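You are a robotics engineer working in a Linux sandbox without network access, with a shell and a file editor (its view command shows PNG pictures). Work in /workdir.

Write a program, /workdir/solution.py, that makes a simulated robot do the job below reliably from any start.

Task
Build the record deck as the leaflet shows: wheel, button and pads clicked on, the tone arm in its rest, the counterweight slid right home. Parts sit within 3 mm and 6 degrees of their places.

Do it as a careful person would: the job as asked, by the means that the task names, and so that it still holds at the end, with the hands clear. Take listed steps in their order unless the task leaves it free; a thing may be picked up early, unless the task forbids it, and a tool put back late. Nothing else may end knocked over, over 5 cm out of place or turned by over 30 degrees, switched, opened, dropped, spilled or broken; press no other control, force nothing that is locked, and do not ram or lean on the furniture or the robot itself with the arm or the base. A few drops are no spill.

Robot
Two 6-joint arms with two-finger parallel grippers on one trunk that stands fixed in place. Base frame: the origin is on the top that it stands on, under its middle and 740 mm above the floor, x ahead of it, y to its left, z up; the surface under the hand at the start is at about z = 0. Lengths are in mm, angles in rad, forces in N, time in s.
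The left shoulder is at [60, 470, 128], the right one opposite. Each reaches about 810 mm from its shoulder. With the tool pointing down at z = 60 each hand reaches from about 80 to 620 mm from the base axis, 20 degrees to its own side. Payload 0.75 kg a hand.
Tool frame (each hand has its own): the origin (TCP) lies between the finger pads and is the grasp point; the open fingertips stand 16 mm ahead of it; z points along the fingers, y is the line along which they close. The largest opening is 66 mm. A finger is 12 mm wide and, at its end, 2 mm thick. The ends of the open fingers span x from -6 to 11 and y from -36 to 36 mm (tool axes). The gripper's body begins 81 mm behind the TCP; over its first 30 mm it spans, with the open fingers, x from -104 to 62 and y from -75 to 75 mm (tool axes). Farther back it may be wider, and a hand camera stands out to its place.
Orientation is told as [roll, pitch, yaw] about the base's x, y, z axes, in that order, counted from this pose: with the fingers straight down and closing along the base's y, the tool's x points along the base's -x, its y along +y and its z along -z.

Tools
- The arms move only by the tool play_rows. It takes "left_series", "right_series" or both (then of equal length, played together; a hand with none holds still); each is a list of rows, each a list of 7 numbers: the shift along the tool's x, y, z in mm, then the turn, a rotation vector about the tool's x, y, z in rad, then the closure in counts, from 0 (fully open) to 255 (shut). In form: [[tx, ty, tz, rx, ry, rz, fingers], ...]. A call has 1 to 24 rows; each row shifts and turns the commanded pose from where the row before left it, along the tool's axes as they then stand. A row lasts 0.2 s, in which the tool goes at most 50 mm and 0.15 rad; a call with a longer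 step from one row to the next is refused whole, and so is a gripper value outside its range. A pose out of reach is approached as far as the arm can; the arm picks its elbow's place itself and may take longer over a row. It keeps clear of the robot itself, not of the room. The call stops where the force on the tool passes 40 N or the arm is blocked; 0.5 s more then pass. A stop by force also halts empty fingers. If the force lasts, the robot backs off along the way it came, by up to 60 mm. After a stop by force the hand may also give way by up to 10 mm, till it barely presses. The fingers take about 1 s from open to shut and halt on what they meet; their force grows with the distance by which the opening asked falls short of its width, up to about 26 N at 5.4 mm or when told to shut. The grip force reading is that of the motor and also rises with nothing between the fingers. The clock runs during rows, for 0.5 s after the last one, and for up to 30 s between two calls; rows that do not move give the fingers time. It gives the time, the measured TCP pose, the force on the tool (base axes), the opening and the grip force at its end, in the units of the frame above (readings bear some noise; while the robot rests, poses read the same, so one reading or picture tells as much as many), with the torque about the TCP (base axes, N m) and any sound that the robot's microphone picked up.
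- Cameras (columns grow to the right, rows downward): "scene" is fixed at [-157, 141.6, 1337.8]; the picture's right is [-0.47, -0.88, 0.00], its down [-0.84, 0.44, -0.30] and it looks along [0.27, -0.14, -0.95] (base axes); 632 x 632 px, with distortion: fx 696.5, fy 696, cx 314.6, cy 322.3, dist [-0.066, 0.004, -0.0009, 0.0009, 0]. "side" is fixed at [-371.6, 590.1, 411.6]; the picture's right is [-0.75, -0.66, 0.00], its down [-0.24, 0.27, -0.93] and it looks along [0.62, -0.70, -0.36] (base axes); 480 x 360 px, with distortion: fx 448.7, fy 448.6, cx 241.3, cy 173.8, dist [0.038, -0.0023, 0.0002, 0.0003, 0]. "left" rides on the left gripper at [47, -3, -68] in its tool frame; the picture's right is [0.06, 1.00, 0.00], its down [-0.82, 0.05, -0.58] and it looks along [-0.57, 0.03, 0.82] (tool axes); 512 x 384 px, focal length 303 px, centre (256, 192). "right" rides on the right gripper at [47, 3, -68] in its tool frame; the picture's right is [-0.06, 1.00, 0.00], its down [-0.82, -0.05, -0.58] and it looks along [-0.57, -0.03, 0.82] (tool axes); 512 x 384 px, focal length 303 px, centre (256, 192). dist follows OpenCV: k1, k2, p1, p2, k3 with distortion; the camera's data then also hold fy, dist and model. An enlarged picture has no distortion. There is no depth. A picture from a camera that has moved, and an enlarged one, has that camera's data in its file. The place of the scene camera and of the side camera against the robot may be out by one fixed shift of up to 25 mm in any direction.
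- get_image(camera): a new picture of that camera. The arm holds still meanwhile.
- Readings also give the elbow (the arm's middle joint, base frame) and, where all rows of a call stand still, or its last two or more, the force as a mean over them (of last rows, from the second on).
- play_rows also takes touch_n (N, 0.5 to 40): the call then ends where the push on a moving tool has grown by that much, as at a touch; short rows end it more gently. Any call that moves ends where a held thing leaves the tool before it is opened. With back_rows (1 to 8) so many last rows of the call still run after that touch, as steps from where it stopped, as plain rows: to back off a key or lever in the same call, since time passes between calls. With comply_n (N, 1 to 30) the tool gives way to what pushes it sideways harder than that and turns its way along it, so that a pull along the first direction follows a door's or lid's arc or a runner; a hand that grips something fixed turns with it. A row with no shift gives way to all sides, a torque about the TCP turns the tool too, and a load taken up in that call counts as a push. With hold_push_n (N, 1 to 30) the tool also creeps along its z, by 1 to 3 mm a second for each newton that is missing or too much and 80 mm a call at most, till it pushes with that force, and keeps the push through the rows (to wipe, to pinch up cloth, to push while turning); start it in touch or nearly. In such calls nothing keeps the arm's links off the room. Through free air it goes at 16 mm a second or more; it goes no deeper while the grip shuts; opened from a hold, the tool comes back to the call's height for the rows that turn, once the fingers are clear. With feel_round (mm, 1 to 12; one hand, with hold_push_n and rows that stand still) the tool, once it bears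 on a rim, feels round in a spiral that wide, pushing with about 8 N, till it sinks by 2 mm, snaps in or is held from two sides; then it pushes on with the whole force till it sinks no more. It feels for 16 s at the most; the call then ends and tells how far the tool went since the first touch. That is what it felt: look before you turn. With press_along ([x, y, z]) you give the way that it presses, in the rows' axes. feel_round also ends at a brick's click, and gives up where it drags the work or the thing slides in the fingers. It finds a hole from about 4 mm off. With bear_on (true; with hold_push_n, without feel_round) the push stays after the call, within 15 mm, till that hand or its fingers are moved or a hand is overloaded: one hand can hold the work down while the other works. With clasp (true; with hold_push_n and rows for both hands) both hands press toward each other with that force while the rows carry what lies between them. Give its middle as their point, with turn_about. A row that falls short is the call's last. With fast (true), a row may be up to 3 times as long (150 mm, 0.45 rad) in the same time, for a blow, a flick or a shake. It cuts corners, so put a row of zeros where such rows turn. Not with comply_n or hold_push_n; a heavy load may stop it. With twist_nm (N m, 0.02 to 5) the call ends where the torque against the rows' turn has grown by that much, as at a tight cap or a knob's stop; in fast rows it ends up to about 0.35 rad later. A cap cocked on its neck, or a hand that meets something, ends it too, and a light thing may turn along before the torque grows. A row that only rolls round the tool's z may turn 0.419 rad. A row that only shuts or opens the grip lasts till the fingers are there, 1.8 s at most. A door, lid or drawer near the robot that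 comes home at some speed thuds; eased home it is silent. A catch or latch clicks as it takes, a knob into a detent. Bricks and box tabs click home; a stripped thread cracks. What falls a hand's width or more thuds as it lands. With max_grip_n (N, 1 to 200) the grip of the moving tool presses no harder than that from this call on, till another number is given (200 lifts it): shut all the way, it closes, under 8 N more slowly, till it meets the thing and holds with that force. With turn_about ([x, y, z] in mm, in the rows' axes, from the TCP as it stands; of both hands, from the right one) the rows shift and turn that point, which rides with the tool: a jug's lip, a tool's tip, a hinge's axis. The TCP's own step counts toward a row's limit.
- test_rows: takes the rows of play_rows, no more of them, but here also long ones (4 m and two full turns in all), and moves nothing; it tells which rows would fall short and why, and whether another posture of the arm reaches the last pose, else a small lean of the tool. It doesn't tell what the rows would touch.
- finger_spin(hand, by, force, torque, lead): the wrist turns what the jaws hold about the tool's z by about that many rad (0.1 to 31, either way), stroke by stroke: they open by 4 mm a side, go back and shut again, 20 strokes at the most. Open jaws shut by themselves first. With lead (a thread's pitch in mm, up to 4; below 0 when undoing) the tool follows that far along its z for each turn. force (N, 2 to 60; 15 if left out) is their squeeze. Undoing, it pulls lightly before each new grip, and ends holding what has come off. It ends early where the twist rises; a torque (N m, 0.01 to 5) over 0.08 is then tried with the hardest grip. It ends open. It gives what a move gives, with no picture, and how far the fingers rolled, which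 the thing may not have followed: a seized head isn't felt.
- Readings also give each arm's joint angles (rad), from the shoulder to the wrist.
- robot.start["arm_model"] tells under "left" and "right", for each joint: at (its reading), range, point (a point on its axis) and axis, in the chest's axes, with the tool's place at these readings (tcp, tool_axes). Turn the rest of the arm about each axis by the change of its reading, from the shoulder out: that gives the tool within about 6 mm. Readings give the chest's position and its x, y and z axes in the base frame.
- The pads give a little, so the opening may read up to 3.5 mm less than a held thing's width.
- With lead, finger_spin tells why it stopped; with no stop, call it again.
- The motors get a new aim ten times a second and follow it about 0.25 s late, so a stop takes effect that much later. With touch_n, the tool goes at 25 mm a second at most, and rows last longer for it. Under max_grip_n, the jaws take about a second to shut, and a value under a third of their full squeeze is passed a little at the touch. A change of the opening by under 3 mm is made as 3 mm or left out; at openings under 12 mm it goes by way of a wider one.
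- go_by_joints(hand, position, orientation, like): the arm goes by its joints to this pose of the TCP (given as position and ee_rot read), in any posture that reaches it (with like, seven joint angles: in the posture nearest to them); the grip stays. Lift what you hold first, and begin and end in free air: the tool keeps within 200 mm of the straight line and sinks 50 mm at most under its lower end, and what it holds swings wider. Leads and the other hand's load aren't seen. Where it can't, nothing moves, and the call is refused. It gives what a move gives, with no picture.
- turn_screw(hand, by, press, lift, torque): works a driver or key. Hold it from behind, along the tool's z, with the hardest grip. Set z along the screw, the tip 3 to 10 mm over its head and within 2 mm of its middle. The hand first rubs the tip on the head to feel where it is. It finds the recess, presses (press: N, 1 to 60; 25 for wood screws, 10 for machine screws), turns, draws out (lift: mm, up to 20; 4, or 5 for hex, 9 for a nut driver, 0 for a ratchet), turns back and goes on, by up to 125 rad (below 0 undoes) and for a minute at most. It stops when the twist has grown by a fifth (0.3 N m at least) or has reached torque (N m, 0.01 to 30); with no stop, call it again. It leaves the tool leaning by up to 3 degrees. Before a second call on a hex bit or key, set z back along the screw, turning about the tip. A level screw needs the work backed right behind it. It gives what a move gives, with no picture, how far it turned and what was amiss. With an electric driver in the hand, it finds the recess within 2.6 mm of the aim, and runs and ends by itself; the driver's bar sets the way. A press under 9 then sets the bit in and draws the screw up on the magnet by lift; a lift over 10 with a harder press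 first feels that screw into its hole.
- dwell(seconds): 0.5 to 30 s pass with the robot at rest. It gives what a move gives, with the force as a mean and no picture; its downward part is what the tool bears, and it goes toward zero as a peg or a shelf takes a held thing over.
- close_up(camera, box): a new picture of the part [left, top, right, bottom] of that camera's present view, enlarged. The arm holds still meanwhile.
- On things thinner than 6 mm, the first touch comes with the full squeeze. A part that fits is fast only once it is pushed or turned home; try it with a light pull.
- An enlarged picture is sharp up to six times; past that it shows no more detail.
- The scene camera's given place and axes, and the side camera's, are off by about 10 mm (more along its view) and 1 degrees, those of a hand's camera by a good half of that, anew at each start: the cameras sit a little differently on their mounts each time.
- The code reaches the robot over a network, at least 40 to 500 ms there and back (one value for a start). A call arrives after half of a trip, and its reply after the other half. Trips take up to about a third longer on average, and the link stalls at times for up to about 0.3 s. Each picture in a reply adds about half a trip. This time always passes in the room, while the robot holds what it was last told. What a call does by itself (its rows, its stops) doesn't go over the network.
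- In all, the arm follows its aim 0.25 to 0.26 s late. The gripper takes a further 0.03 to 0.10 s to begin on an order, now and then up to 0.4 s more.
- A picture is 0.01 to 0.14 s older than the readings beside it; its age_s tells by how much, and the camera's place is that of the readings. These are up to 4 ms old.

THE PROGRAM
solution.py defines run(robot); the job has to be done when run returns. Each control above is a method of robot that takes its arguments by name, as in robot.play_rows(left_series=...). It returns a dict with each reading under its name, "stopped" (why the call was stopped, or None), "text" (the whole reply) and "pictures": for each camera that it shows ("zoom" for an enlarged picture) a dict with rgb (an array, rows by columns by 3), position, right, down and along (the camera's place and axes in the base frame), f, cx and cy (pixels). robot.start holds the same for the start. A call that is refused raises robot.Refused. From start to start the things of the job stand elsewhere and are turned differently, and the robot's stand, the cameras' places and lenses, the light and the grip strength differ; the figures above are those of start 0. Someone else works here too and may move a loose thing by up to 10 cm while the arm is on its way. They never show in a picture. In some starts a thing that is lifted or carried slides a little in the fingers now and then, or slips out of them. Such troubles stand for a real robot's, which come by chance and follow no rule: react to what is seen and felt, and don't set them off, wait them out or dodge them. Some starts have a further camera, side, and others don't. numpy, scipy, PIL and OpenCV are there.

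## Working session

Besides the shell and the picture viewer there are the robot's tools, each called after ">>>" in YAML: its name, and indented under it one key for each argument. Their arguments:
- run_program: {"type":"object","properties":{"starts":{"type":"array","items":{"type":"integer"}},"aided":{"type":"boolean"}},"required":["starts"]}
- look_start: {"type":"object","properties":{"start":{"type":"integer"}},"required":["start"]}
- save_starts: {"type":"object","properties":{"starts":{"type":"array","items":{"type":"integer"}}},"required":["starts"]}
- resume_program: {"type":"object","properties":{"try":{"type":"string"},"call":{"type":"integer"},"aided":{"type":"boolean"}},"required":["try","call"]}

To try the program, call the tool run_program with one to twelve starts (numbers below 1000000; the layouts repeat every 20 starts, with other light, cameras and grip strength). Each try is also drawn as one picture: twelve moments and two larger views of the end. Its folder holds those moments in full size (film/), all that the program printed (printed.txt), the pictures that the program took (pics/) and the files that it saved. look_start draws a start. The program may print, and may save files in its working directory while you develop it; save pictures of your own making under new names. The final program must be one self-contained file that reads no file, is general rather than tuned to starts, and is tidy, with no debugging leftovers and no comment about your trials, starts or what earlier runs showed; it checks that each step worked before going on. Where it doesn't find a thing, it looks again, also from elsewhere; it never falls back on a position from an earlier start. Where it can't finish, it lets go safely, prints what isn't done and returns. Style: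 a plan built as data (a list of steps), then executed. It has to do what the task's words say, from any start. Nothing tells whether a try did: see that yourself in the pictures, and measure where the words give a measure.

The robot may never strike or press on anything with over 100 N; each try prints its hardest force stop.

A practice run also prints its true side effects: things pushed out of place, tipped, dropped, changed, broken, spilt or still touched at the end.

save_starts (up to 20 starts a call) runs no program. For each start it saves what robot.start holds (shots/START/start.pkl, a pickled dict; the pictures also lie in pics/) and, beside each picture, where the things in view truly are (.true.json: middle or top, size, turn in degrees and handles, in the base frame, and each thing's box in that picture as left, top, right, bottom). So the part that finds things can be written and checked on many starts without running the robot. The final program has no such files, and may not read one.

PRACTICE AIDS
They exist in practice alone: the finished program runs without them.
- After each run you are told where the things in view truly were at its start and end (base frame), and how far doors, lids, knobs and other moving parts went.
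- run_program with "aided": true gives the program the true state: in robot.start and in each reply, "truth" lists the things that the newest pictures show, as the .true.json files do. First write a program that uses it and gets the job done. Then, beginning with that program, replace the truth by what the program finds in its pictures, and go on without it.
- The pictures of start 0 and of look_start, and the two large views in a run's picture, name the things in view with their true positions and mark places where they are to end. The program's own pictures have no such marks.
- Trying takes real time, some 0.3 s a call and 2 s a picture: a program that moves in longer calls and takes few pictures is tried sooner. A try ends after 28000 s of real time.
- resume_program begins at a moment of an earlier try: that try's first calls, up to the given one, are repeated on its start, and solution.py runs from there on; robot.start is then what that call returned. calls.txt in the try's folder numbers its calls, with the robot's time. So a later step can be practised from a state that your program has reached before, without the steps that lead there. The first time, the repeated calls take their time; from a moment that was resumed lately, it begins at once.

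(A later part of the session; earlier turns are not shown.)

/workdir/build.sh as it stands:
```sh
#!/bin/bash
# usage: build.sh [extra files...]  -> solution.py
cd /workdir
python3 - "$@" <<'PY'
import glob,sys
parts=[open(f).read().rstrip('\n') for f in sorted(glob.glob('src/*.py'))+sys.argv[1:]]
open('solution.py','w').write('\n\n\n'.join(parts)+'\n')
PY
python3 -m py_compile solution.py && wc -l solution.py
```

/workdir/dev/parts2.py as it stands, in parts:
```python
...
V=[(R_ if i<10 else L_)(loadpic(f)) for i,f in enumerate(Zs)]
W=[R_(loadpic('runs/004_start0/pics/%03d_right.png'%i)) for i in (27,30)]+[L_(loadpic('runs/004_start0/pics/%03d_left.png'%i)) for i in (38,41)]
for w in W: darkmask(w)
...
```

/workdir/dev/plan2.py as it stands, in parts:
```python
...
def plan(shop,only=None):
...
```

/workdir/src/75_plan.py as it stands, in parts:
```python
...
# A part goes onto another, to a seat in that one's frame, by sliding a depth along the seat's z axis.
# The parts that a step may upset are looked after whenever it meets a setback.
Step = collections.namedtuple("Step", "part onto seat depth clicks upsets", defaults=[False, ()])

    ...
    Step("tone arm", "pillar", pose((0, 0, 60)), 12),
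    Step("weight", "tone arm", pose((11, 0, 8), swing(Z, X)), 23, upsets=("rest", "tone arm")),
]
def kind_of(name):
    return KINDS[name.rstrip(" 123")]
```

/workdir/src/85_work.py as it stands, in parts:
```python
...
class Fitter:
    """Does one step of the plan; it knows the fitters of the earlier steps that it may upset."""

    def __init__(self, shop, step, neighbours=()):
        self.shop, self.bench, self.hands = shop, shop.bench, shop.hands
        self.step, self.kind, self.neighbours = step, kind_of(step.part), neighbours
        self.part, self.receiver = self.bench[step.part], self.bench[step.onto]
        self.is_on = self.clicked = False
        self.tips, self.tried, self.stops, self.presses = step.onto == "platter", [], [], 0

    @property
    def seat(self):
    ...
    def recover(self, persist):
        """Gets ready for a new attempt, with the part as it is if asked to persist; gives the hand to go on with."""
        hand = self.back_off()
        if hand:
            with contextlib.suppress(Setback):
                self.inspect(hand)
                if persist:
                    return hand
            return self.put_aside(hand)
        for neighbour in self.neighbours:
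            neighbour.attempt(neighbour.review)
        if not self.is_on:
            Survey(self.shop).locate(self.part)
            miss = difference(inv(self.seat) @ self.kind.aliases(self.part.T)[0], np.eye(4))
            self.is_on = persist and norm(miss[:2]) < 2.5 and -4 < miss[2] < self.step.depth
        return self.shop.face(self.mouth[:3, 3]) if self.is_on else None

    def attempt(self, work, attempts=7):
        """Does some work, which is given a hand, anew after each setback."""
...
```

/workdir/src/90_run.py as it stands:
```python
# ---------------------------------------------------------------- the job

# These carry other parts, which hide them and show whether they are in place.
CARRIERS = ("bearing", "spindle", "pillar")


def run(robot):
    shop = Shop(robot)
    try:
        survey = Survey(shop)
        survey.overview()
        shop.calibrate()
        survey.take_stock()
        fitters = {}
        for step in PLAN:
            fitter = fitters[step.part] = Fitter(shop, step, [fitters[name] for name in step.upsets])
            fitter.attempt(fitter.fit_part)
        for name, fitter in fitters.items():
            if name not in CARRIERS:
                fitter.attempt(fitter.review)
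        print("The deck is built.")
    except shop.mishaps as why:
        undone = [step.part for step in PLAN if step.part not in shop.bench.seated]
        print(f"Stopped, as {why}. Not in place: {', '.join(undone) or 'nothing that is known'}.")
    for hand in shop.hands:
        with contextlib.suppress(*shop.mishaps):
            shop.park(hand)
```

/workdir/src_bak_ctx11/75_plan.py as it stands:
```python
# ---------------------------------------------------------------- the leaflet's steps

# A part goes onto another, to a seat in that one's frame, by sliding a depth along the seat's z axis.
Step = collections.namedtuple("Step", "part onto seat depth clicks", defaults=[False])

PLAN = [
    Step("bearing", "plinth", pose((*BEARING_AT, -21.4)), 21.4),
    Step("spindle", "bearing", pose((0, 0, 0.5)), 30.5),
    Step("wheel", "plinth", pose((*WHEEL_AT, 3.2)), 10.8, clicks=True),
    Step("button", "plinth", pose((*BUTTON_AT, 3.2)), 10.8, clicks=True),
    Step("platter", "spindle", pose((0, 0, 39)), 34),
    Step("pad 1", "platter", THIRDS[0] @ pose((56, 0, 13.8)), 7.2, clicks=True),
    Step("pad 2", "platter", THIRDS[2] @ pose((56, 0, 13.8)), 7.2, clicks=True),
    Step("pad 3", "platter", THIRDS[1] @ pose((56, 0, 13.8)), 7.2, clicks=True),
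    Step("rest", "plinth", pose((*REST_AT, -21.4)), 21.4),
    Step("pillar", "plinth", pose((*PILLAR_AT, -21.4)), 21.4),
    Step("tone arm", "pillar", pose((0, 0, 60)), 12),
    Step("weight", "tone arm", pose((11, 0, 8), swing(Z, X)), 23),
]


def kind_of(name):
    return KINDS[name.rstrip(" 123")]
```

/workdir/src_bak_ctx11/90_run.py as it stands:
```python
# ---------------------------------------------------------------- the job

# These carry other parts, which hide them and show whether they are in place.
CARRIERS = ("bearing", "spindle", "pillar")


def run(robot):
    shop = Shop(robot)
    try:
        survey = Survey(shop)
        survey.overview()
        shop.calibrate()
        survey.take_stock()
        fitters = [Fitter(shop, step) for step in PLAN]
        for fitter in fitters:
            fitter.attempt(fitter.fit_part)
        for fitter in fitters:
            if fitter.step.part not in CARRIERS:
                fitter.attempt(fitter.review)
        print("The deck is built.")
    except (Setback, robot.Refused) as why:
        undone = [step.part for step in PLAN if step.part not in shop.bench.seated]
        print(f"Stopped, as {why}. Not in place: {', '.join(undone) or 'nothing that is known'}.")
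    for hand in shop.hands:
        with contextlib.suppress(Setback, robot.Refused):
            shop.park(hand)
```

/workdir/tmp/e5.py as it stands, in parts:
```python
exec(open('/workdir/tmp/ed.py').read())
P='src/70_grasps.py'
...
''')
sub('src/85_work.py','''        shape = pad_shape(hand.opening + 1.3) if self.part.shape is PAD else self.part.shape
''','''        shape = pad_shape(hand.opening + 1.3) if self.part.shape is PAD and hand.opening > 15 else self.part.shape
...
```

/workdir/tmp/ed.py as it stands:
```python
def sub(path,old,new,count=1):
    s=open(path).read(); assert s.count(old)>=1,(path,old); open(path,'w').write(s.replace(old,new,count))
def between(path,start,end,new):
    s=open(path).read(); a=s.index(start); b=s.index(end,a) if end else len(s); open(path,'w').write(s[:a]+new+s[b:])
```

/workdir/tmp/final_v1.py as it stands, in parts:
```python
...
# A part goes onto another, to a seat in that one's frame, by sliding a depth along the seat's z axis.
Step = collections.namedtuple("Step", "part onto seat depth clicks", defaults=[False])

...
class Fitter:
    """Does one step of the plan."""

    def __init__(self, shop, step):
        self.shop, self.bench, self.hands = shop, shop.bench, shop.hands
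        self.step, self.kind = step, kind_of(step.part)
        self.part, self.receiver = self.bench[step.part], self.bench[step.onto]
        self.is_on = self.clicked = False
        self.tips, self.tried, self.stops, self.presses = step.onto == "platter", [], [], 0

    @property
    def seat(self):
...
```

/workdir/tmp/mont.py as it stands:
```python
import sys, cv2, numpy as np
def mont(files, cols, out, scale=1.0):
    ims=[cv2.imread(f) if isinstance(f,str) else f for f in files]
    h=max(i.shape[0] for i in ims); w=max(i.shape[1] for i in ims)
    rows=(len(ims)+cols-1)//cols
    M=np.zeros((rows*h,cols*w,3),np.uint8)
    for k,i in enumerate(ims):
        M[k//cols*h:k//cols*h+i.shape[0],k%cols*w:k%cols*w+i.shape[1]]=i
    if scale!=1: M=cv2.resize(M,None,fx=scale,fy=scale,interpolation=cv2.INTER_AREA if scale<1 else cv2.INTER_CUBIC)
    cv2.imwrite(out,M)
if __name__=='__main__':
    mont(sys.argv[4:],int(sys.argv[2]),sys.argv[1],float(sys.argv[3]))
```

```bash
cd /workdir; ./build.sh; cut -c1-220 runs/056_start203/log.txt | head -90
```

```text
2487 solution.py
== weight work clock 0 cpu 0
PRINT weight: injected
back_off #6   
== rest review clock 1012.0 cpu 1
face #8   
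standing_out #9 s0.50 d(-0.4 -0.2 -2.3 -1.2 0.6 -12.5) v1 -2.3 
  approach #12  right cost 0.1 q(62.0 10.2 103.4 1.6 66.1 61.5) 
  settle #14  (0.3 0.7 7.2) (-0.0 0.2 7.5) 
 pinch #16   
 face #21   
 standing_out #22 s0.48 d(-0.9 -0.2 -1.9 -0.9 0.5 -10.9) v2 -1.9 
  approach #25  right cost 0.1 q(62.0 10.2 103.4 1.6 66.1 61.5) 
  settle #28  (-0.5 -0.9 0.7) (0.3 -0.9 6.5) (-0.4 1.1 6.6) (0.2 0.0 6.5) 
 pinch #30   
 face #35   
 standing_out #36 s0.52 d(-0.6 -0.5 -2.1 -1.1 0.7 -8.7) v3 -2.1 
  approach #39  right cost 0.1 q(62.0 10.2 103.4 1.6 66.1 61.5) 
  settle #40  (0.3 -1.4 0.8) (-0.1 -0.3 6.2) 
 pinch #42   
 face #47   
 standing_out #48 s0.48 d(-0.4 -0.2 -3.1 -1.1 0.8 1.7) v4 -3.1 
square_rest #48   
== tone arm review clock 1076.5 cpu 5
face #50   
standing_out #51 s0.26 d(-1.4 -1.1 1.8 3.2 -2.9 -1.0) v5 1.8 
face #53   
 refit #55 s0.28 d(-2.1 -1.5 -0.2 0.0 -0.0 -4.5) v6 rot(-0.0 -0.0 -5.7) 
standing_out #55 s0.15 d(-0.0 -0.2 -0.1 -0.0 -0.0 -0.2) v7 None 
face #57   
 refit #59 s0.34 d(-0.1 -0.1 0.4 0.0 -0.0 0.2) v8 rot(-0.0 -0.0 -5.5) 
standing_out #59 s0.15 d(0.2 -0.0 -0.1 -0.1 -1.2 0.2) v9 None 
PRINT weight: it isn't on its seat
back_off #61   
== rest review clock 1087.7 cpu 7
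face #63   
standing_out #64 s0.44 d(1.4 1.1 1.5 0.2 0.0 1.9) v10 -1.7 
square_rest #64   
== tone arm review clock 1090.1 cpu 8
face #66   
standing_out #67 s0.25 d(-0.2 -0.7 3.5 1.4 -0.7 -0.9) v11 3.4 
 approach #70  right cost 0.0 q(53.1 16.1 90.1 1.6 73.5 -6.6) 
 settle #73  (-39.2 67.3 -21.8) (0.4 -0.2 5.9) (-0.5 -0.2 6.0) (0.1 -0.3 6.2) 
 drive #82  (-0.1 0.4 18.2) (-0.5 0.4 13.3) (1.4 0.1 12.6) (0.9 0.2 12.6)4 (1.4 0.1 12.5)9 (1.5 0.3 12.4)14 (1.4 0.2 12.4)19 (1.7 0.4 12.4)24 (1.3 0.2 12.4)26 F(-2.1 -1.2 23.8) 
press #83   
standing_out #84 s0.24 d(0.7 -0.2 -4.4 -0.2 -1.7 -0.7) v12 None 
face #86   
standing_out #87 s0.21 d(-0.7 -0.6 -1.0 -1.3 -0.0 1.5) v13 None 
PRINT tone arm: it isn't on its seat
back_off #89   
 place_parts 2 views; missing ['tone arm', 'weight'] 4s  leads (336.5 -111.2 50.1) (336.5 -110.9 49.6)
 place_parts 7 views; missing ['tone arm', 'weight'] 22s  leads
 place_parts 11 views; missing ['tone arm', 'weight'] 47s  leads
 place_parts 16 views; missing ['tone arm', 'weight'] 54s  leads
 place_parts 22 views; missing ['tone arm', 'weight'] 58s  leads
 place_parts 28 views; missing ['tone arm', 'weight'] 59s  leads
locate #253  (295.9 -128.4 90.7) !! it isn't found
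PRINT tone arm: it isn't found
back_off #255   
 place_parts 2 views; missing ['tone arm', 'weight'] 5s  leads
 place_parts 5 views; missing ['tone arm', 'weight'] 15s  leads
 place_parts 9 views; missing ['tone arm', 'weight'] 26s  leads
 place_parts 14 views; missing ['tone arm', 'weight'] 28s  leads (331.1 -238.6 14.8)
 place_parts 22 views; missing ['tone arm', 'weight'] 32s  leads (331.0 -238.6 14.9)
 place_parts 30 views; missing ['tone arm', 'weight'] 55s  leads (330.9 -238.5 14.8)
locate #433  (295.9 -128.4 90.7) !! it isn't found
PRINT tone arm: it isn't found
back_off #435   
 place_parts 2 views; missing ['tone arm', 'weight'] 5s  leads (336.4 -110.3 49.0) (336.3 -110.3 49.3)
 place_parts 7 views; missing ['tone arm', 'weight'] 24s  leads
 place_parts 11 views; missing ['tone arm', 'weight'] 55s  leads
 place_parts 16 views; missing ['tone arm', 'weight'] 77s  leads
 place_parts 22 views; missing ['tone arm', 'weight'] 81s  leads
 place_parts 28 views; missing ['tone arm', 'weight'] 79s  leads
locate #600  (295.9 -128.4 90.7) !! it isn't found
PRINT tone arm: it isn't found
back_off #602   
 place_parts 2 views; missing ['tone arm', 'weight'] 5s  leads (336.8 -110.8 49.6) (361.7 -108.6 51.1)
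 place_parts 7 views; missing ['tone arm', 'weight'] 21s  leads
 place_parts 11 views; missing ['tone arm', 'weight'] 39s  leads
 place_parts 16 views; missing ['tone arm', 'weight'] 55s  leads
 place_parts 22 views; missing ['tone arm', 'weight'] 57s  leads
 place_parts 28 views; missing ['tone arm', 'weight'] 59s  leads
locate #767  (295.9 -128.4 90.7) !! it isn't found
PRINT tone arm: it isn't found
back_off #769   
 place_parts 2 views; missing ['tone arm', 'weight'] 5s  leads (336.9 -120.2 51.2)
 place_parts 5 views; missing ['tone arm', 'weight'] 14s  leads
 place_parts 9 views; missing ['tone arm', 'weight'] 25s  leads
 place_parts 14 views; missing ['tone arm', 'weight'] 28s  leads
 place_parts 20 views; missing ['tone arm', 'weight'] 30s  leads
```

View /workdir/runs/056_start203/film.png

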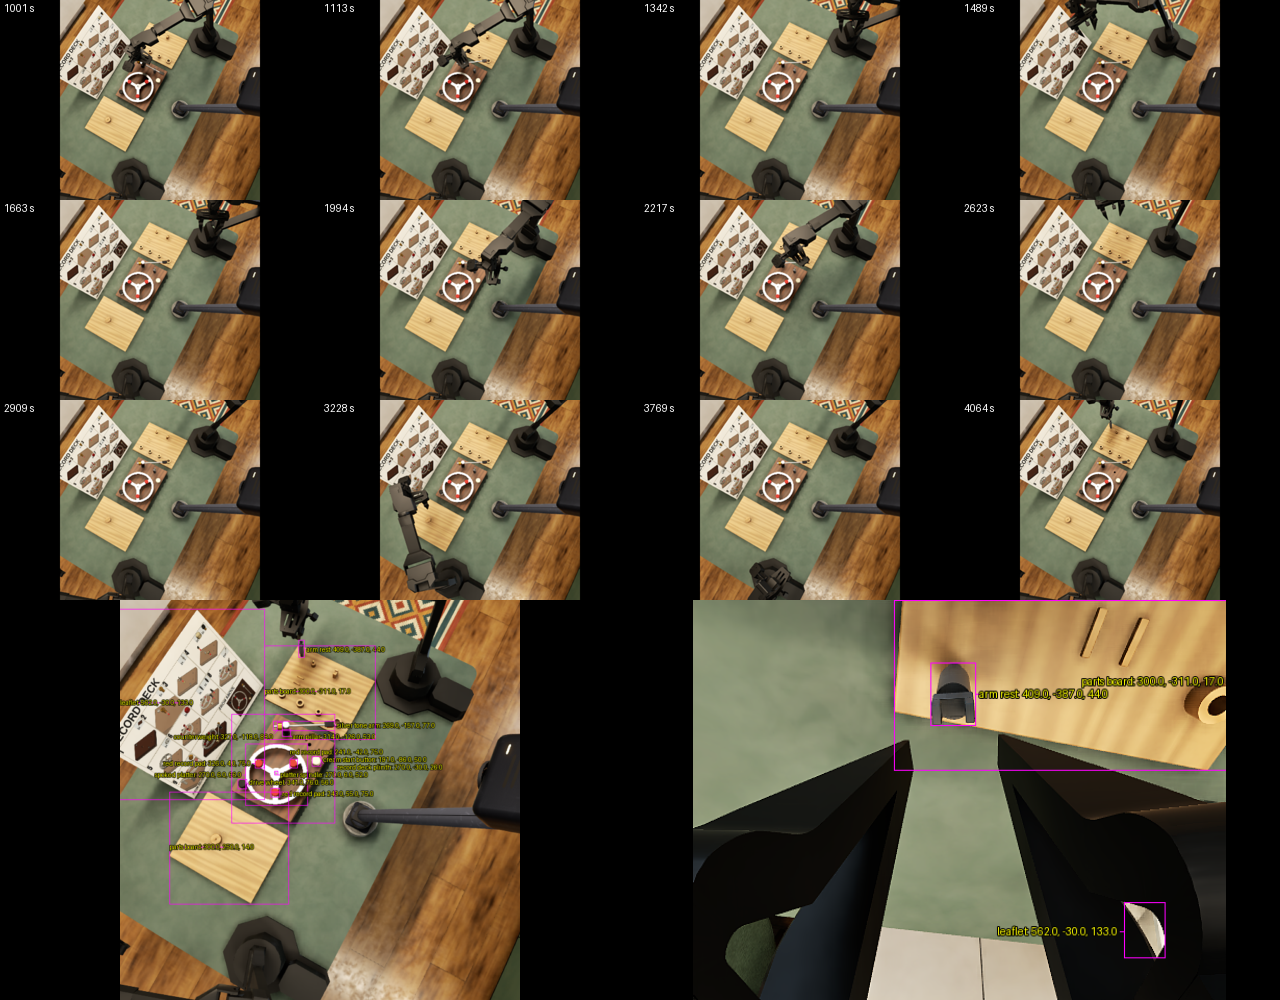

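```bash
cd /workdir; cp -r src src_bak_ctx12; python3 - <<'E'
exec(open('/workdir/tmp/ed.py').read())
sub('src/75_plan.py','''# The parts that a step may upset are looked after whenever it meets a setback.
Step = collections.namedtuple("Step", "part onto seat depth clicks upsets", defaults=[False, ()])''','''Step = collections.namedtuple("Step", "part onto seat depth clicks", defaults=[False])''')
sub('src/75_plan.py',', upsets=("rest", "tone arm")),','),')
sub('src/85_work.py','''    """Does one step of the plan; it knows the fitters of the earlier steps that it may upset."""

    def __init__(self, shop, step, neighbours=()):''','''    """Does one step of the plan."""

    def __init__(self, shop, step):''')
sub('src/85_work.py','self.step, self.kind, self.neighbours = step, kind_of(step.part), neighbours','self.step, self.kind = step, kind_of(step.part)')
sub('src/85_work.py','''        for neighbour in self.neighbours:
            neighbour.attempt(neighbour.review)
''','')
E
sed -n '/^def run/,$p' tmp/final_v1.py
```

```text
def run(robot):
    shop = Shop(robot)
    try:
        survey = Survey(shop)
        survey.overview()
        shop.calibrate()
        survey.take_stock()
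        fitters = [Fitter(shop, step) for step in PLAN]
        for fitter in fitters:
            fitter.attempt(fitter.fit_part)
        for fitter in fitters:
            if fitter.step.part not in CARRIERS:
                fitter.attempt(fitter.review)
        print("The deck is built.")
    except shop.mishaps as why:
        undone = [step.part for step in PLAN if step.part not in shop.bench.seated]
        print(f"Stopped, as {why}. Not in place: {', '.join(undone) or 'nothing that is known'}.")
    for hand in shop.hands:
        with contextlib.suppress(*shop.mishaps):
            shop.park(hand)
```

```bash
cd /workdir; python3 - <<'E'
s=open('src/90_run.py').read(); v=open('tmp/final_v1.py').read()
open('src/90_run.py','w').write(s[:s.index('def run(')]+v[v.index('def run(robot)'):])
E
echo '{"pkl":1,"attempts":6}' > dev/cfg.json; ./build.sh; diff tmp/final_v1.py solution.py; awk 'length>120' solution.py | wc -l; cp solution.py tmp/final_v2.py; timeout 500 python3 dev/mock.py 136
```

```text
2483 solution.py
2165c2165
<         for count in range(8):
---
>         for count in range(4 if self.tips else 8):
2317c2317
<         middle = self.receiver.T @ pose((6 + max(out / 4, out + 17 - width / 2), 0, 13.3), turn(Z * math.pi / 2))
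---
>         middle = self.receiver.T @ pose((6 + max(out / 4, out + 17 - width / 2), 0, 15.3), turn(Z * math.pi / 2))
0
136 bea:r6 spi:r3 whe:r7 whe:r8 detour3 detour3 but:r4 pla:l4 pad:l8 detour0 detour3 detour0 pad:l8 pad:l7 res:r3 pil:r3 ton:r4 wei:r8 [The deck is built.] 538 calls 53s
```

>>> run_program:
  starts: [207,208,209,210,211,212,213]

```text
start 207: the program ran to its end; ended at 1139 s after 699 calls; force stops 0; side effects: none; picture: runs/057_start207/film.png
truly, at the start (base frame, mm): brass bearing middle [210.0, -190.0, 24.0], turned 162.0 degrees; platter spindle middle [350.0, -172.0, 45.0], turned -159.0 degrees; spoked platter middle [389.0, 291.0, 31.0], turned -90.0 degrees; arm pillar middle [367.0, -237.0, 44.0], turned -165.0 degrees; arm rest middle [437.0, -193.0, 44.0], turned -89.0 degrees; silver tone arm middle [350.0, -334.0, 30.0], turned -89.0 degrees; counterweight middle [459.0, -285.0, 19.0], turned -172.0 degrees; drive wheel middle [187.0, -232.0, 12.0], turned 76.0 degrees; cream start button middle [331.0, -292.0, 17.0], turned 70.0 degrees; red record pad middle [233.0, 375.0, 14.0], turned -148.0 degrees; red record pad middle [90.0, 287.0, 6.0], turned -62.0 degrees; red record pad middle [212.0, 233.0, 14.0], turned -114.0 degrees; parts board middle [343.0, -270.0, 17.0], turned -89.0 degrees; record deck plinth middle [320.0, 20.0, 26.0], turned -90.0 degrees; parts board middle [349.0, 292.0, 14.0], turned -90.0 degrees; leaflet middle [610.0, 32.0, 133.0], turned -90.0 degrees
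truly, at the end (base frame, mm): brass bearing middle [320.0, 55.0, 32.0], turned 145.0 degrees; platter spindle middle [320.0, 55.0, 52.0], turned -155.0 degrees; spoked platter middle [320.0, 55.0, 66.0], turned -91.0 degrees; arm pillar middle [365.0, -75.0, 52.0], turned -146.0 degrees; arm rest middle [285.0, -75.0, 52.0], turned -89.0 degrees; silver tone arm middle [311.0, -76.0, 84.0], turned -89.0 degrees; counterweight middle [382.0, -74.0, 84.0], turned 91.0 degrees; drive wheel middle [391.0, 126.0, 56.0], turned 31.0 degrees; cream start button middle [241.0, -36.0, 50.0], turned 72.0 degrees; red record pad middle [291.0, 8.0, 76.0], turned -19.0 degrees; red record pad middle [376.0, 54.0, 75.0], turned -152.0 degrees; red record pad middle [293.0, 105.0, 75.0], turned -118.0 degrees; parts board middle [349.0, 292.0, 14.0], turned -90.0 degrees; parts board middle [343.0, -269.0, 17.0], turned -89.0 degrees
pad 1: it isn't where it was
The deck is built.

start 208: the program ran to its end; ended at 1145 s after 695 calls; force stops 0; side effects: none; picture: runs/057_start208/film.png
truly, at the start (base frame, mm): brass bearing middle [165.0, -240.0, 24.0], turned 57.0 degrees; platter spindle middle [295.0, -175.0, 31.0], turned 104.0 degrees; spoked platter middle [340.0, 250.0, 31.0], turned -90.0 degrees; arm pillar middle [508.0, -316.0, 11.0], turned 98.0 degrees; arm rest middle [395.0, -235.0, 44.0], turned -90.0 degrees; silver tone arm middle [306.0, -375.0, 30.0], turned -90.0 degrees; counterweight middle [375.0, -305.0, 19.0], turned -90.0 degrees; drive wheel middle [163.0, -310.0, 20.0], turned -81.0 degrees; cream start button middle [283.0, -276.0, 17.0], turned 47.0 degrees; red record pad middle [223.0, 299.0, 14.0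], turned -69.0 degrees; red record pad middle [121.0, 243.0, 6.0], turned 159.0 degrees; red record pad middle [180.0, 151.0, 14.0], turned 32.0 degrees; parts board middle [300.0, -310.0, 17.0], turned -90.0 degrees; parts board middle [300.0, 250.0, 14.0], turned -90.0 degrees; record deck plinth middle [270.0, -30.0, 26.0], turned -90.0 degrees; leaflet middle [558.0, -4.0, 133.0], turned -91.0 degrees
truly, at the end (base frame, mm): brass bearing middle [270.0, 5.0, 32.0], turned 28.0 degrees; platter spindle middle [270.0, 5.0, 52.0], turned 69.0 degrees; spoked platter middle [270.0, 5.0, 66.0], turned -91.0 degrees; arm pillar middle [315.0, -125.0, 52.0], turned -122.0 degrees; arm rest middle [235.0, -125.0, 52.0], turned -90.0 degrees; silver tone arm middle [261.0, -125.0, 84.0], turned -90.0 degrees; counterweight middle [332.0, -125.0, 84.0], turned -90.0 degrees; drive wheel middle [341.0, 76.0, 56.0], turned -49.0 degrees; cream start button middle [191.0, -86.0, 50.0], turned 39.0 degrees; red record pad middle [326.0, 5.0, 75.0], turned 131.0 degrees; red record pad middle [242.0, -43.0, 75.0], turned -109.0 degrees; red record pad middle [243.0, 54.0, 75.0], turned 11.0 degrees; parts board middle [299.0, -310.0, 17.0], turned -90.0 degrees; parts board middle [300.0, 251.0, 14.0], turned -90.0 degrees
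wheel: it isn't where it was
The deck is built.

start 209: the program ran to its end; ended at 1930 s after 1064 calls; force stops 0; side effects: none; picture: runs/057_start209/film.png
truly, at the start (base frame, mm): brass bearing middle [211.0, -224.0, 24.0], turned -15.0 degrees; platter spindle middle [499.0, -347.0, 37.0], turned -111.0 degrees; spoked platter middle [378.0, 263.0, 31.0], turned -89.0 degrees; arm pillar middle [433.0, -427.0, 36.0], turned -22.0 degrees; arm rest middle [437.0, -221.0, 44.0], turned -89.0 degrees; silver tone arm middle [351.0, -363.0, 30.0], turned -89.0 degrees; counterweight middle [427.0, -267.0, 20.0], turned -113.0 degrees; drive wheel middle [217.0, -265.0, 20.0], turned -81.0 degrees; cream start button middle [360.0, -278.0, 17.0], turned -77.0 degrees; red record pad middle [205.0, 341.0, 14.0], turned 78.0 degrees; red record pad middle [229.0, 141.0, 10.0], turned 164.0 degrees; record deck plinth middle [320.0, -30.0, 26.0], turned -90.0 degrees; parts board middle [344.0, -298.0, 17.0], turned -89.0 degrees; parts board middle [338.0, 262.0, 14.0], turned -89.0 degrees; leaflet middle [609.0, -17.0, 133.0], turned -89.0 degrees
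truly, at the end (base frame, mm): brass bearing middle [320.0, 5.0, 32.0], turned -19.0 degrees; platter spindle middle [348.0, -29.0, 48.0], turned 57.0 degrees; spoked platter middle [314.0, 6.0, 63.0], turned -91.0 degrees; arm pillar middle [365.0, -125.0, 52.0], turned 22.0 degrees; arm rest middle [285.0, -125.0, 52.0], turned -90.0 degrees; silver tone arm middle [311.0, -125.0, 84.0], turned -90.0 degrees; counterweight middle [382.0, -125.0, 84.0], turned -90.0 degrees; drive wheel middle [391.0, 76.0, 56.0], turned -76.0 degrees; cream start button middle [241.0, -86.0, 50.0], turned -20.0 degrees; red record pad middle [284.0, -42.0, 72.0], turned -151.0 degrees; red record pad middle [286.0, 55.0, 64.0], turned 161.0 degrees; red record pad middle [368.0, 6.0, 81.0], turned -158.0 degrees; parts board middle [344.0, -298.0, 17.0], turned -89.0 degrees; parts board middle [338.0, 262.0, 14.0], turned -89.0 degrees
platter: it isn't on its seat
platter: it isn't on its seat
platter: the spindle isn't where it was
platter: the spindle isn't where it was
platter: it isn't on its seat
platter: it isn't found
platter: it isn't found
Stopped, as the platter can't be put in its place. Not in place: platter.

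start 210: the program ran to its end; ended at 1181 s after 643 calls; force stops 0; side effects: none; picture: runs/057_start210/film.png
truly, at the start (base frame, mm): brass bearing middle [246.0, -191.0, 24.0], turned -92.0 degrees; platter spindle middle [440.0, -140.0, 37.0], turned -84.0 degrees; spoked platter middle [389.0, 293.0, 31.0], turned -86.0 degrees; arm pillar middle [388.0, -184.0, 44.0], turned 179.0 degrees; arm rest middle [441.0, -197.0, 44.0], turned -92.0 degrees; silver tone arm middle [348.0, -334.0, 30.0], turned -92.0 degrees; counterweight middle [422.0, -232.0, 19.0], turned 20.0 degrees; drive wheel middle [158.0, -212.0, 12.0], turned -41.0 degrees; cream start button middle [336.0, -293.0, 17.0], turned 23.0 degrees; red record pad middle [259.0, 387.0, 14.0], turned -172.0 degrees; red record pad middle [242.0, 315.0, 14.0], turned -107.0 degrees; red record pad middle [250.0, 190.0, 14.0], turned -135.0 degrees; record deck plinth middle [320.0, 20.0, 26.0], turned -90.0 degrees; parts board middle [343.0, -269.0, 17.0], turned -92.0 degrees; leaflet middle [610.0, 20.0, 133.0], turned -90.0 degrees; parts board middle [349.0, 290.0, 14.0], turned -86.0 degrees
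truly, at the end (base frame, mm): brass bearing middle [320.0, 55.0, 32.0], turned -58.0 degrees; platter spindle middle [320.0, 55.0, 52.0], turned -43.0 degrees; spoked platter middle [320.0, 56.0, 66.0], turned -91.0 degrees; arm pillar middle [365.0, -75.0, 52.0], turned 180.0 degrees; arm rest middle [285.0, -75.0, 52.0], turned -90.0 degrees; silver tone arm middle [312.0, -75.0, 84.0], turned -90.0 degrees; counterweight middle [382.0, -75.0, 84.0], turned -90.0 degrees; drive wheel middle [391.0, 126.0, 56.0], turned -105.0 degrees; cream start button middle [241.0, -36.0, 50.0], turned -21.0 degrees; red record pad middle [291.0, 8.0, 75.0], turned 45.0 degrees; red record pad middle [293.0, 105.0, 75.0], turned -123.0 degrees; red record pad middle [376.0, 55.0, 75.0], turned 53.0 degrees; parts board middle [349.0, 290.0, 14.0], turned -86.0 degrees; parts board middle [343.0, -269.0, 17.0], turned -92.0 degrees
The deck is built.

start 211: the program ran to its end; ended at 1557 s after 843 calls; force stops 0; side effects: none; picture: runs/057_start211/film.png
truly, at the start (base frame, mm): brass bearing middle [200.0, -235.0, 24.0], turned -90.0 degrees; platter spindle middle [278.0, -239.0, 45.0], turned -123.0 degrees; spoked platter middle [345.0, 247.0, 31.0], turned -90.0 degrees; arm pillar middle [382.0, -181.0, 11.0], turned -81.0 degrees; arm rest middle [395.0, -235.0, 44.0], turned -90.0 degrees; silver tone arm middle [306.0, -375.0, 30.0], turned -90.0 degrees; counterweight middle [398.0, -301.0, 19.0], turned 2.0 degrees; drive wheel middle [154.0, -255.0, 14.0], turned -173.0 degrees; cream start button middle [339.0, -310.0, 17.0], turned -98.0 degrees; red record pad middle [159.0, 309.0, 11.0], turned -66.0 degrees; red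 record pad middle [168.0, 254.0, 14.0], turned -177.0 degrees; red record pad middle [172.0, 156.0, 14.0], turned -32.0 degrees; record deck plinth middle [270.0, -30.0, 26.0], turned -90.0 degrees; parts board middle [300.0, -310.0, 17.0], turned -90.0 degrees; leaflet middle [563.0, -32.0, 133.0], turned -90.0 degrees; parts board middle [305.0, 247.0, 14.0], turned -90.0 degrees
truly, at the end (base frame, mm): brass bearing middle [270.0, 5.0, 32.0], turned 6.0 degrees; platter spindle middle [270.0, 5.0, 53.0], turned -101.0 degrees; spoked platter middle [270.0, 5.0, 66.0], turned -91.0 degrees; arm pillar middle [315.0, -125.0, 52.0], turned 146.0 degrees; arm rest middle [235.0, -125.0, 52.0], turned -88.0 degrees; silver tone arm middle [261.0, -126.0, 84.0], turned -89.0 degrees; counterweight middle [331.0, -124.0, 84.0], turned 91.0 degrees; drive wheel middle [341.0, 76.0, 56.0], turned -79.0 degrees; cream start button middle [191.0, -86.0, 50.0], turned -21.0 degrees; red record pad middle [326.0, 4.0, 75.0], turned 152.0 degrees; red record pad middle [241.0, -43.0, 75.0], turned 140.0 degrees; red record pad middle [242.0, 54.0, 75.0], turned -57.0 degrees; parts board middle [300.0, -310.0, 17.0], turned -90.0 degrees; parts board middle [305.0, 247.0, 14.0], turned -90.0 degrees
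pad 1: it doesn't slip onto its seat
pad 2: it doesn't slip onto its seat
The deck is built.

start 212: the program ran to its end; ended at 1479 s after 837 calls; force stops 1, the hardest at 40 N; side effects: none; picture: runs/057_start212/film.png
truly, at the start (base frame, mm): brass bearing middle [193.0, -188.0, 14.0], turned 173.0 degrees; platter spindle middle [334.0, -315.0, 45.0], turned 116.0 degrees; spoked platter middle [332.0, 256.0, 31.0], turned -84.0 degrees; arm pillar middle [304.0, -224.0, 44.0], turned -9.0 degrees; arm rest middle [399.0, -229.0, 44.0], turned -89.0 degrees; silver tone arm middle [313.0, -371.0, 30.0], turned -89.0 degrees; counterweight middle [405.0, -266.0, 19.0], turned -21.0 degrees; drive wheel middle [180.0, -356.0, 19.0], turned -9.0 degrees; cream start button middle [278.0, -273.0, 17.0], turned -171.0 degrees; red record pad middle [152.0, 333.0, 14.0], turned 146.0 degrees; red record pad middle [209.0, 265.0, 14.0], turned -67.0 degrees; red record pad middle [193.0, 146.0, 14.0], turned -106.0 degrees; record deck plinth middle [270.0, -30.0, 26.0], turned -90.0 degrees; leaflet middle [560.0, -30.0, 133.0], turned -90.0 degrees; parts board middle [305.0, -306.0, 17.0], turned -89.0 degrees; parts board middle [292.0, 252.0, 14.0], turned -84.0 degrees
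truly, at the end (base frame, mm): brass bearing middle [270.0, 5.0, 32.0], turned -4.0 degrees; platter spindle middle [270.0, 5.0, 53.0], turned 102.0 degrees; spoked platter middle [270.0, 6.0, 66.0], turned -90.0 degrees; arm pillar middle [315.0, -125.0, 52.0], turned 12.0 degrees; arm rest middle [235.0, -125.0, 52.0], turned -88.0 degrees; silver tone arm middle [274.0, -112.0, 71.0], turned 81.0 degrees; counterweight middle [342.0, -126.0, 50.0], turned 177.0 degrees; drive wheel middle [341.0, 76.0, 56.0], turned -176.0 degrees; cream start button middle [191.0, -86.0, 50.0], turned -155.0 degrees; red record pad middle [243.0, 54.0, 75.0], turned 135.0 degrees; red record pad middle [242.0, -43.0, 75.0], turned 72.0 degrees; red record pad middle [327.0, 6.0, 75.0], turned 10.0 degrees; parts board middle [305.0, -306.0, 17.0], turned -89.0 degrees; parts board middle [292.0, 253.0, 14.0], turned -84.0 degrees
spindle: the fingers didn't close on it
spindle: stopped in row 1 (right hand): the force on the tool passed its limit at 40 N (the readings are from after the stop); the commanded pose is now the measured one
weight: it isn't on its seat
weight: the tone arm isn't where it was
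weight: the tone arm isn't where it was
weight: the tone arm isn't where it was
weight: the tone arm isn't where it was
weight: the tone arm isn't where it was
weight: it isn't on its seat
Stopped, as the weight can't be put in its place. Not in place: weight.

start 213: the program ran to its end; ended at 1358 s after 657 calls; force stops 0; side effects: none; picture: runs/057_start213/film.png
truly, at the start (base frame, mm): brass bearing middle [208.0, -161.0, 24.0], turned -78.0 degrees; platter spindle middle [418.0, -245.0, 45.0], turned 21.0 degrees; spoked platter middle [340.0, 300.0, 31.0], turned -90.0 degrees; arm pillar middle [328.0, -165.0, 44.0], turned -56.0 degrees; arm rest middle [402.0, -200.0, 44.0], turned -92.0 degrees; silver tone arm middle [309.0, -337.0, 30.0], turned -92.0 degrees; counterweight middle [341.0, -263.0, 19.0], turned 139.0 degrees; drive wheel middle [138.0, -209.0, 12.0], turned -30.0 degrees; cream start button middle [285.0, -266.0, 17.0], turned -92.0 degrees; red record pad middle [222.0, 314.0, 14.0], turned 32.0 degrees; red record pad middle [165.0, 298.0, 14.0], turned 93.0 degrees; red record pad middle [164.0, 229.0, 14.0], turned -27.0 degrees; record deck plinth middle [270.0, 20.0, 26.0], turned -90.0 degrees; parts board middle [305.0, -272.0, 17.0], turned -92.0 degrees; leaflet middle [564.0, 29.0, 133.0], turned -90.0 degrees; parts board middle [300.0, 300.0, 14.0], turned -90.0 degrees
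truly, at the end (base frame, mm): brass bearing middle [270.0, 55.0, 32.0], turned -70.0 degrees; platter spindle middle [270.0, 55.0, 52.0], turned 20.0 degrees; spoked platter middle [270.0, 55.0, 66.0], turned -89.0 degrees; arm pillar middle [315.0, -75.0, 52.0], turned -60.0 degrees; arm rest middle [235.0, -75.0, 52.0], turned -90.0 degrees; silver tone arm middle [261.0, -76.0, 84.0], turned -89.0 degrees; counterweight middle [332.0, -75.0, 84.0], turned 90.0 degrees; drive wheel middle [341.0, 126.0, 56.0], turned -75.0 degrees; cream start button middle [191.0, -36.0, 50.0], turned -73.0 degrees; red record pad middle [241.0, 103.0, 75.0], turned -72.0 degrees; red record pad middle [326.0, 57.0, 75.0], turned 154.0 degrees; red record pad middle [243.0, 6.0, 75.0], turned 60.0 degrees; parts board middle [300.0, 301.0, 14.0], turned -90.0 degrees; parts board middle [305.0, -272.0, 17.0], turned -92.0 degrees
The deck is built.
```

```bash
cd /workdir; for s in 209 212; do echo == $s; ls runs/057_start$s/pics | grep png | sort -n | sed 's/_zoom.png/z/;s/_right.png/R/;s/_left.png/L/' | tr '\n' ' '; echo; done
```

```text
== 209
000L 000R 000_scene.png 000_side.png 003z 006L 008L 010L 013L 015L 018L 022R 024R 027R 029R 031R 034R 041z 042z 043z 044z 046z 047z 048z 049z 052z 053z 054z 055z 057z 058z 059z 060z 064z 065z 066z 067z 070z 071z 072z 073z 075z 076z 077z 078z 083z 084z 085z 086z 089z 090z 091z 092z 098z 099z 100z 101z 104z 105z 106z 107z 110z 111z 112z 113z 121z 126z 130R 131z 134z 140z 146z 169z 175z 180z 185R 186z 190z 200z 209z 213z 219z 223R 224z 229z 238z 247z 253z 258z 261R 262z 265z 272z 282z 288z 294z 297L 298z 300z 306z 313z 318z 323z 326L 327z 330z 340z 341L 343z 344L 351z 352L 385z 386L 390z 395z 398L 399z 401z 408z 409L 411z 412L 418z 419L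 451z 452R 457z 462z 466L 467z 470z 477z 478L 484z 485L 518z 519L 523z 528z 532R 533z 535z 543z 550z 554z 559z 563R 564z 566z 574z 581z 586z 591z 594R 595z 598z 603z 608z 612z 617z 619R 620z 622z 628z 637z 638R 653z 654R 658z 662z 667z 670z 676z 677z 678z 679z 682z 683z 684z 685z 690z 691z 692z 693z 696z 699z 705z 706z 707z 708z 712z 713z 714z 715z 720z 721z 722z 723z 727z 732z 735L 736z 741z 743L 744z 749z 756z 759z 764z 768z 774z 781z 801z 804z 810z 811z 812z 813z 816z 817z 818z 819z 825z 826z 827z 828z 830z 831z 832z 833z 836z 837z 838z 839z 844z 845z 846z 847z 849z 850z 851z 852z 855z 856z 857z 858z 860z 861z 862z 863z 869z 870z 871z 872z 874z 875z 876z 877z 879z 880z 881z 882z 885z 886z 887z 888z 890z 891z 892z 893z 898z 899z 900z 901z 903z 904z 905z 906z 909z 910z 911z 912z 914z 915z 916z 917z 920z 921z 922z 923z 925z 926z 927z 928z 933z 934z 935z 936z 938z 939z 940z 941z 943z 944z 945z 946z 948z 949z 950z 951z 954z 955z 956z 957z 959z 960z 961z 962z 970z 971z 972z 973z 976z 977z 978z 979z 984z 985z 986z 987z 989z 990z 991z 992z 995z 996z 997z 998z 1003z 1004z 1005z 1006z 1008z 1009z 1010z 1011z 1014z 1015z 1016z 1017z 1019z 1020z 1021z 1022z 1028z 1029z 1030z 1031z 1033z 1034z 1035z 1036z 1038z 1039z 1040z 1041z 1044z 1045z 1046z 1047z 1049z 1050z 1051z 1052z 1057z 1058z 1059z 1060z 1062z 1063z 1064z 1065z 1068z 1069z 1070z 1071z 1073z 1074z 1075z 1076z 1078z 1079z 1080z 1081z 1083z 1084z 1085z 1086z 1092z 1093z 1094z 1095z 1097z 1098z 1099z 1100z 1102z 1103z 1104z 1105z 1108z 1109z 1110z 1111z 1113z 1114z 1115z 1116z 1118z 1119z 1120z 1121z 
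== 212
000L 000R 000_scene.png 000_side.png 003z 006L 008L 010L 013L 015L 018L 022R 024R 026R 029R 031R 034R 041z 042z 043z 044z 046z 047z 048z 049z 052z 053z 054z 055z 057z 059z 060z 061z 065z 066z 067z 068z 070z 071z 072z 073z 076z 077z 078z 079z 084z 085z 086z 087z 090z 091z 092z 093z 099z 100z 101z 102z 106z 107z 108z 109z 111z 112z 113z 114z 119z 125z 133z 139z 145z 149R 150z 154z 165z 179z 203z 208z 219z 220z 221z 222z 224z 225z 226z 227z 232z 242z 243z 244z 245z 248z 249z 250z 251z 255z 261z 265R 266z 270z 279z 288z 309z 316z 321z 329z 334z 339z 343R 344z 349z 360z 366z 371z 380z 385z 390z 393R 394z 397z 403z 410z 416z 422z 425L 426z 428z 434z 443z 447z 452z 455L 456z 460z 465z 466L 470z 471L 503z 504L 508z 513z 516L 517z 520z 525z 526L 528z 529L 539z 540L 570z 571R 576z 582z 585L 586z 589z 593z 594L 598z 599L 629z 630L 634z 640z 644R 645z 648z 652z 661z 666z 671z 673R 674z 678z 683z 691z 696z 701z 704R 705z 708z 712z 718z 722z 727z 730R 731z 733z 737z 744z 745R 748z 749R 756z 757z 758z 759z 761z 762z 763z 764z 768z 773z 778R 779z 784z 790z 795z 801z 804R 805z 810z 812R 813z 818z 824z 827z 832z 835R 836z 841z 843R 844z 850z 856z 859z 864z 867R 868z 870z 877z 885z 886R 889z 890R 
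```

View /workdir/runs/057_start209/film.png

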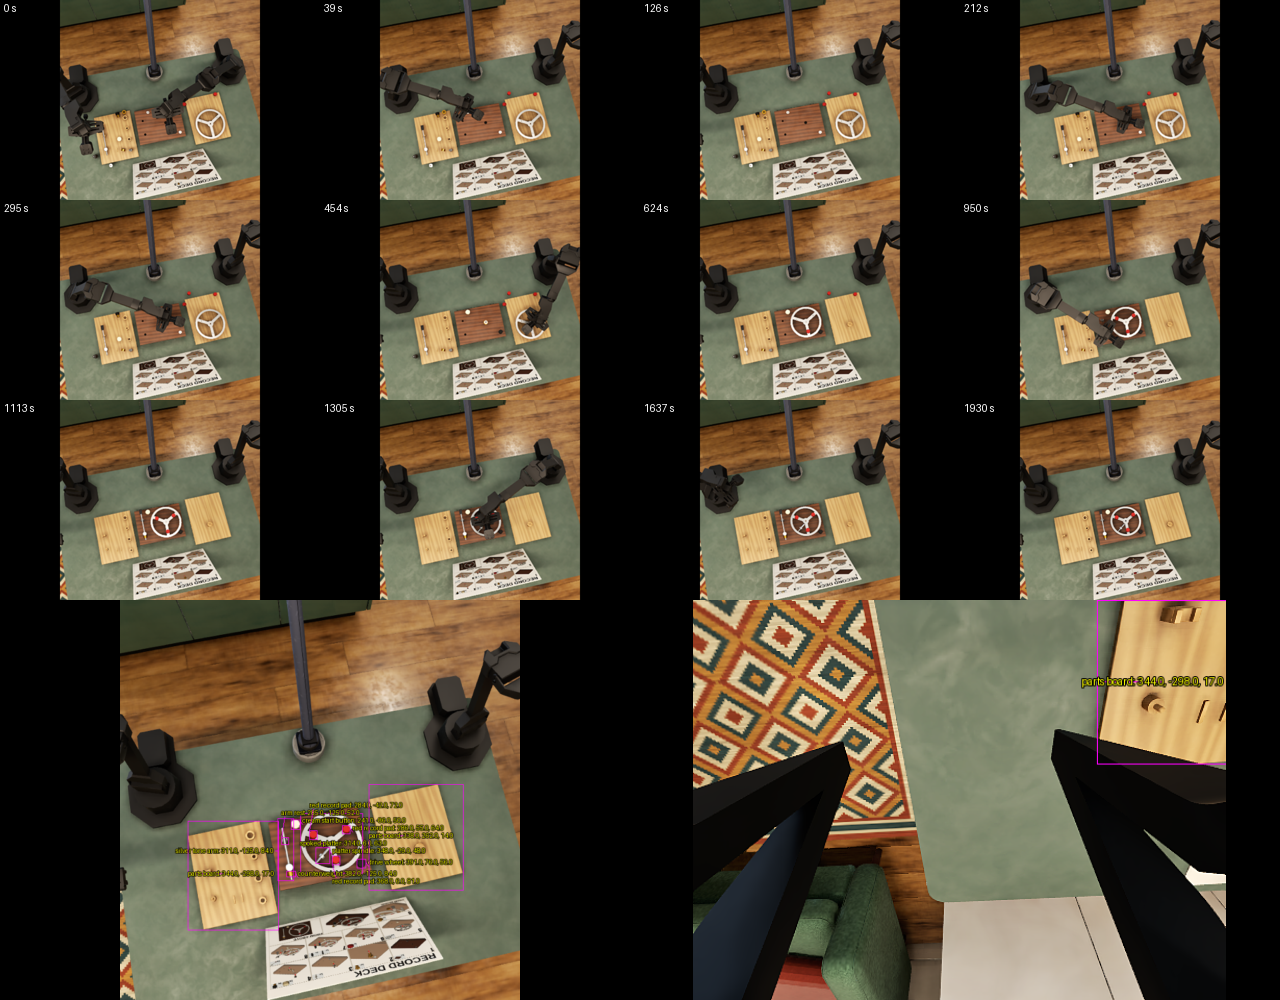

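```bash
cd /workdir; P=runs/057_start209/pics; python3 tmp/mont.py tmp/m209.png 4 0.75 $P/313_zoom.png $P/518_zoom.png $P/519_left.png $P/662_zoom.png $P/667_zoom.png $P/670_zoom.png $P/696_zoom.png $P/699_zoom.png $P/727_zoom.png $P/732_zoom.png $P/735_left.png $P/736_zoom.png; grep -h "review" -A3 runs/04[2-5]*/log.txt | grep -A3 "== platter review" | grep standing_out | cut -c1-100
```

```text
standing_out #774 s0.73 d(-0.5 0.4 0.4 -0.0 0.0 -0.1) v105 0.4 
standing_out #954 s0.67 d(0.7 1.2 1.1 -0.2 0.1 -2.6) v189 1.1 
standing_out #587 s0.73 d(1.0 0.4 0.3 -0.2 0.0 -1.7) v93 0.4 
standing_out #632 s0.72 d(1.2 1.6 0.4 0.1 -0.0 -1.8) v93 0.4 
standing_out #725 s0.70 d(0.8 0.2 0.6 -0.1 0.3 -1.7) v123 0.6 
standing_out #922 s0.78 d(-1.0 0.2 0.2 -0.1 0.1 -0.8) v141 0.2 
standing_out #652 s0.72 d(-0.7 1.1 0.3 0.0 0.2 -1.3) v102 0.3 
standing_out #664 s0.69 d(-0.9 0.9 1.1 0.0 -0.1 -2.2) v111 1.1 
standing_out #714 s0.65 d(1.1 1.9 0.5 -0.3 0.1 -1.8) v109 None 
standing_out #725 s0.70 d(0.8 1.1 0.3 -0.1 -0.0 -0.7) v123 0.3 
standing_out #590 s0.59 d(-1.0 1.2 0.1 -0.2 0.1 -0.5) v92 0.1 
standing_out #667 s0.72 d(-0.4 0.3 0.1 0.1 -0.3 0.2) v104 0.1 
standing_out #606 s0.67 d(0.2 0.5 0.4 0.1 -0.2 -1.0) v99 0.4 
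```

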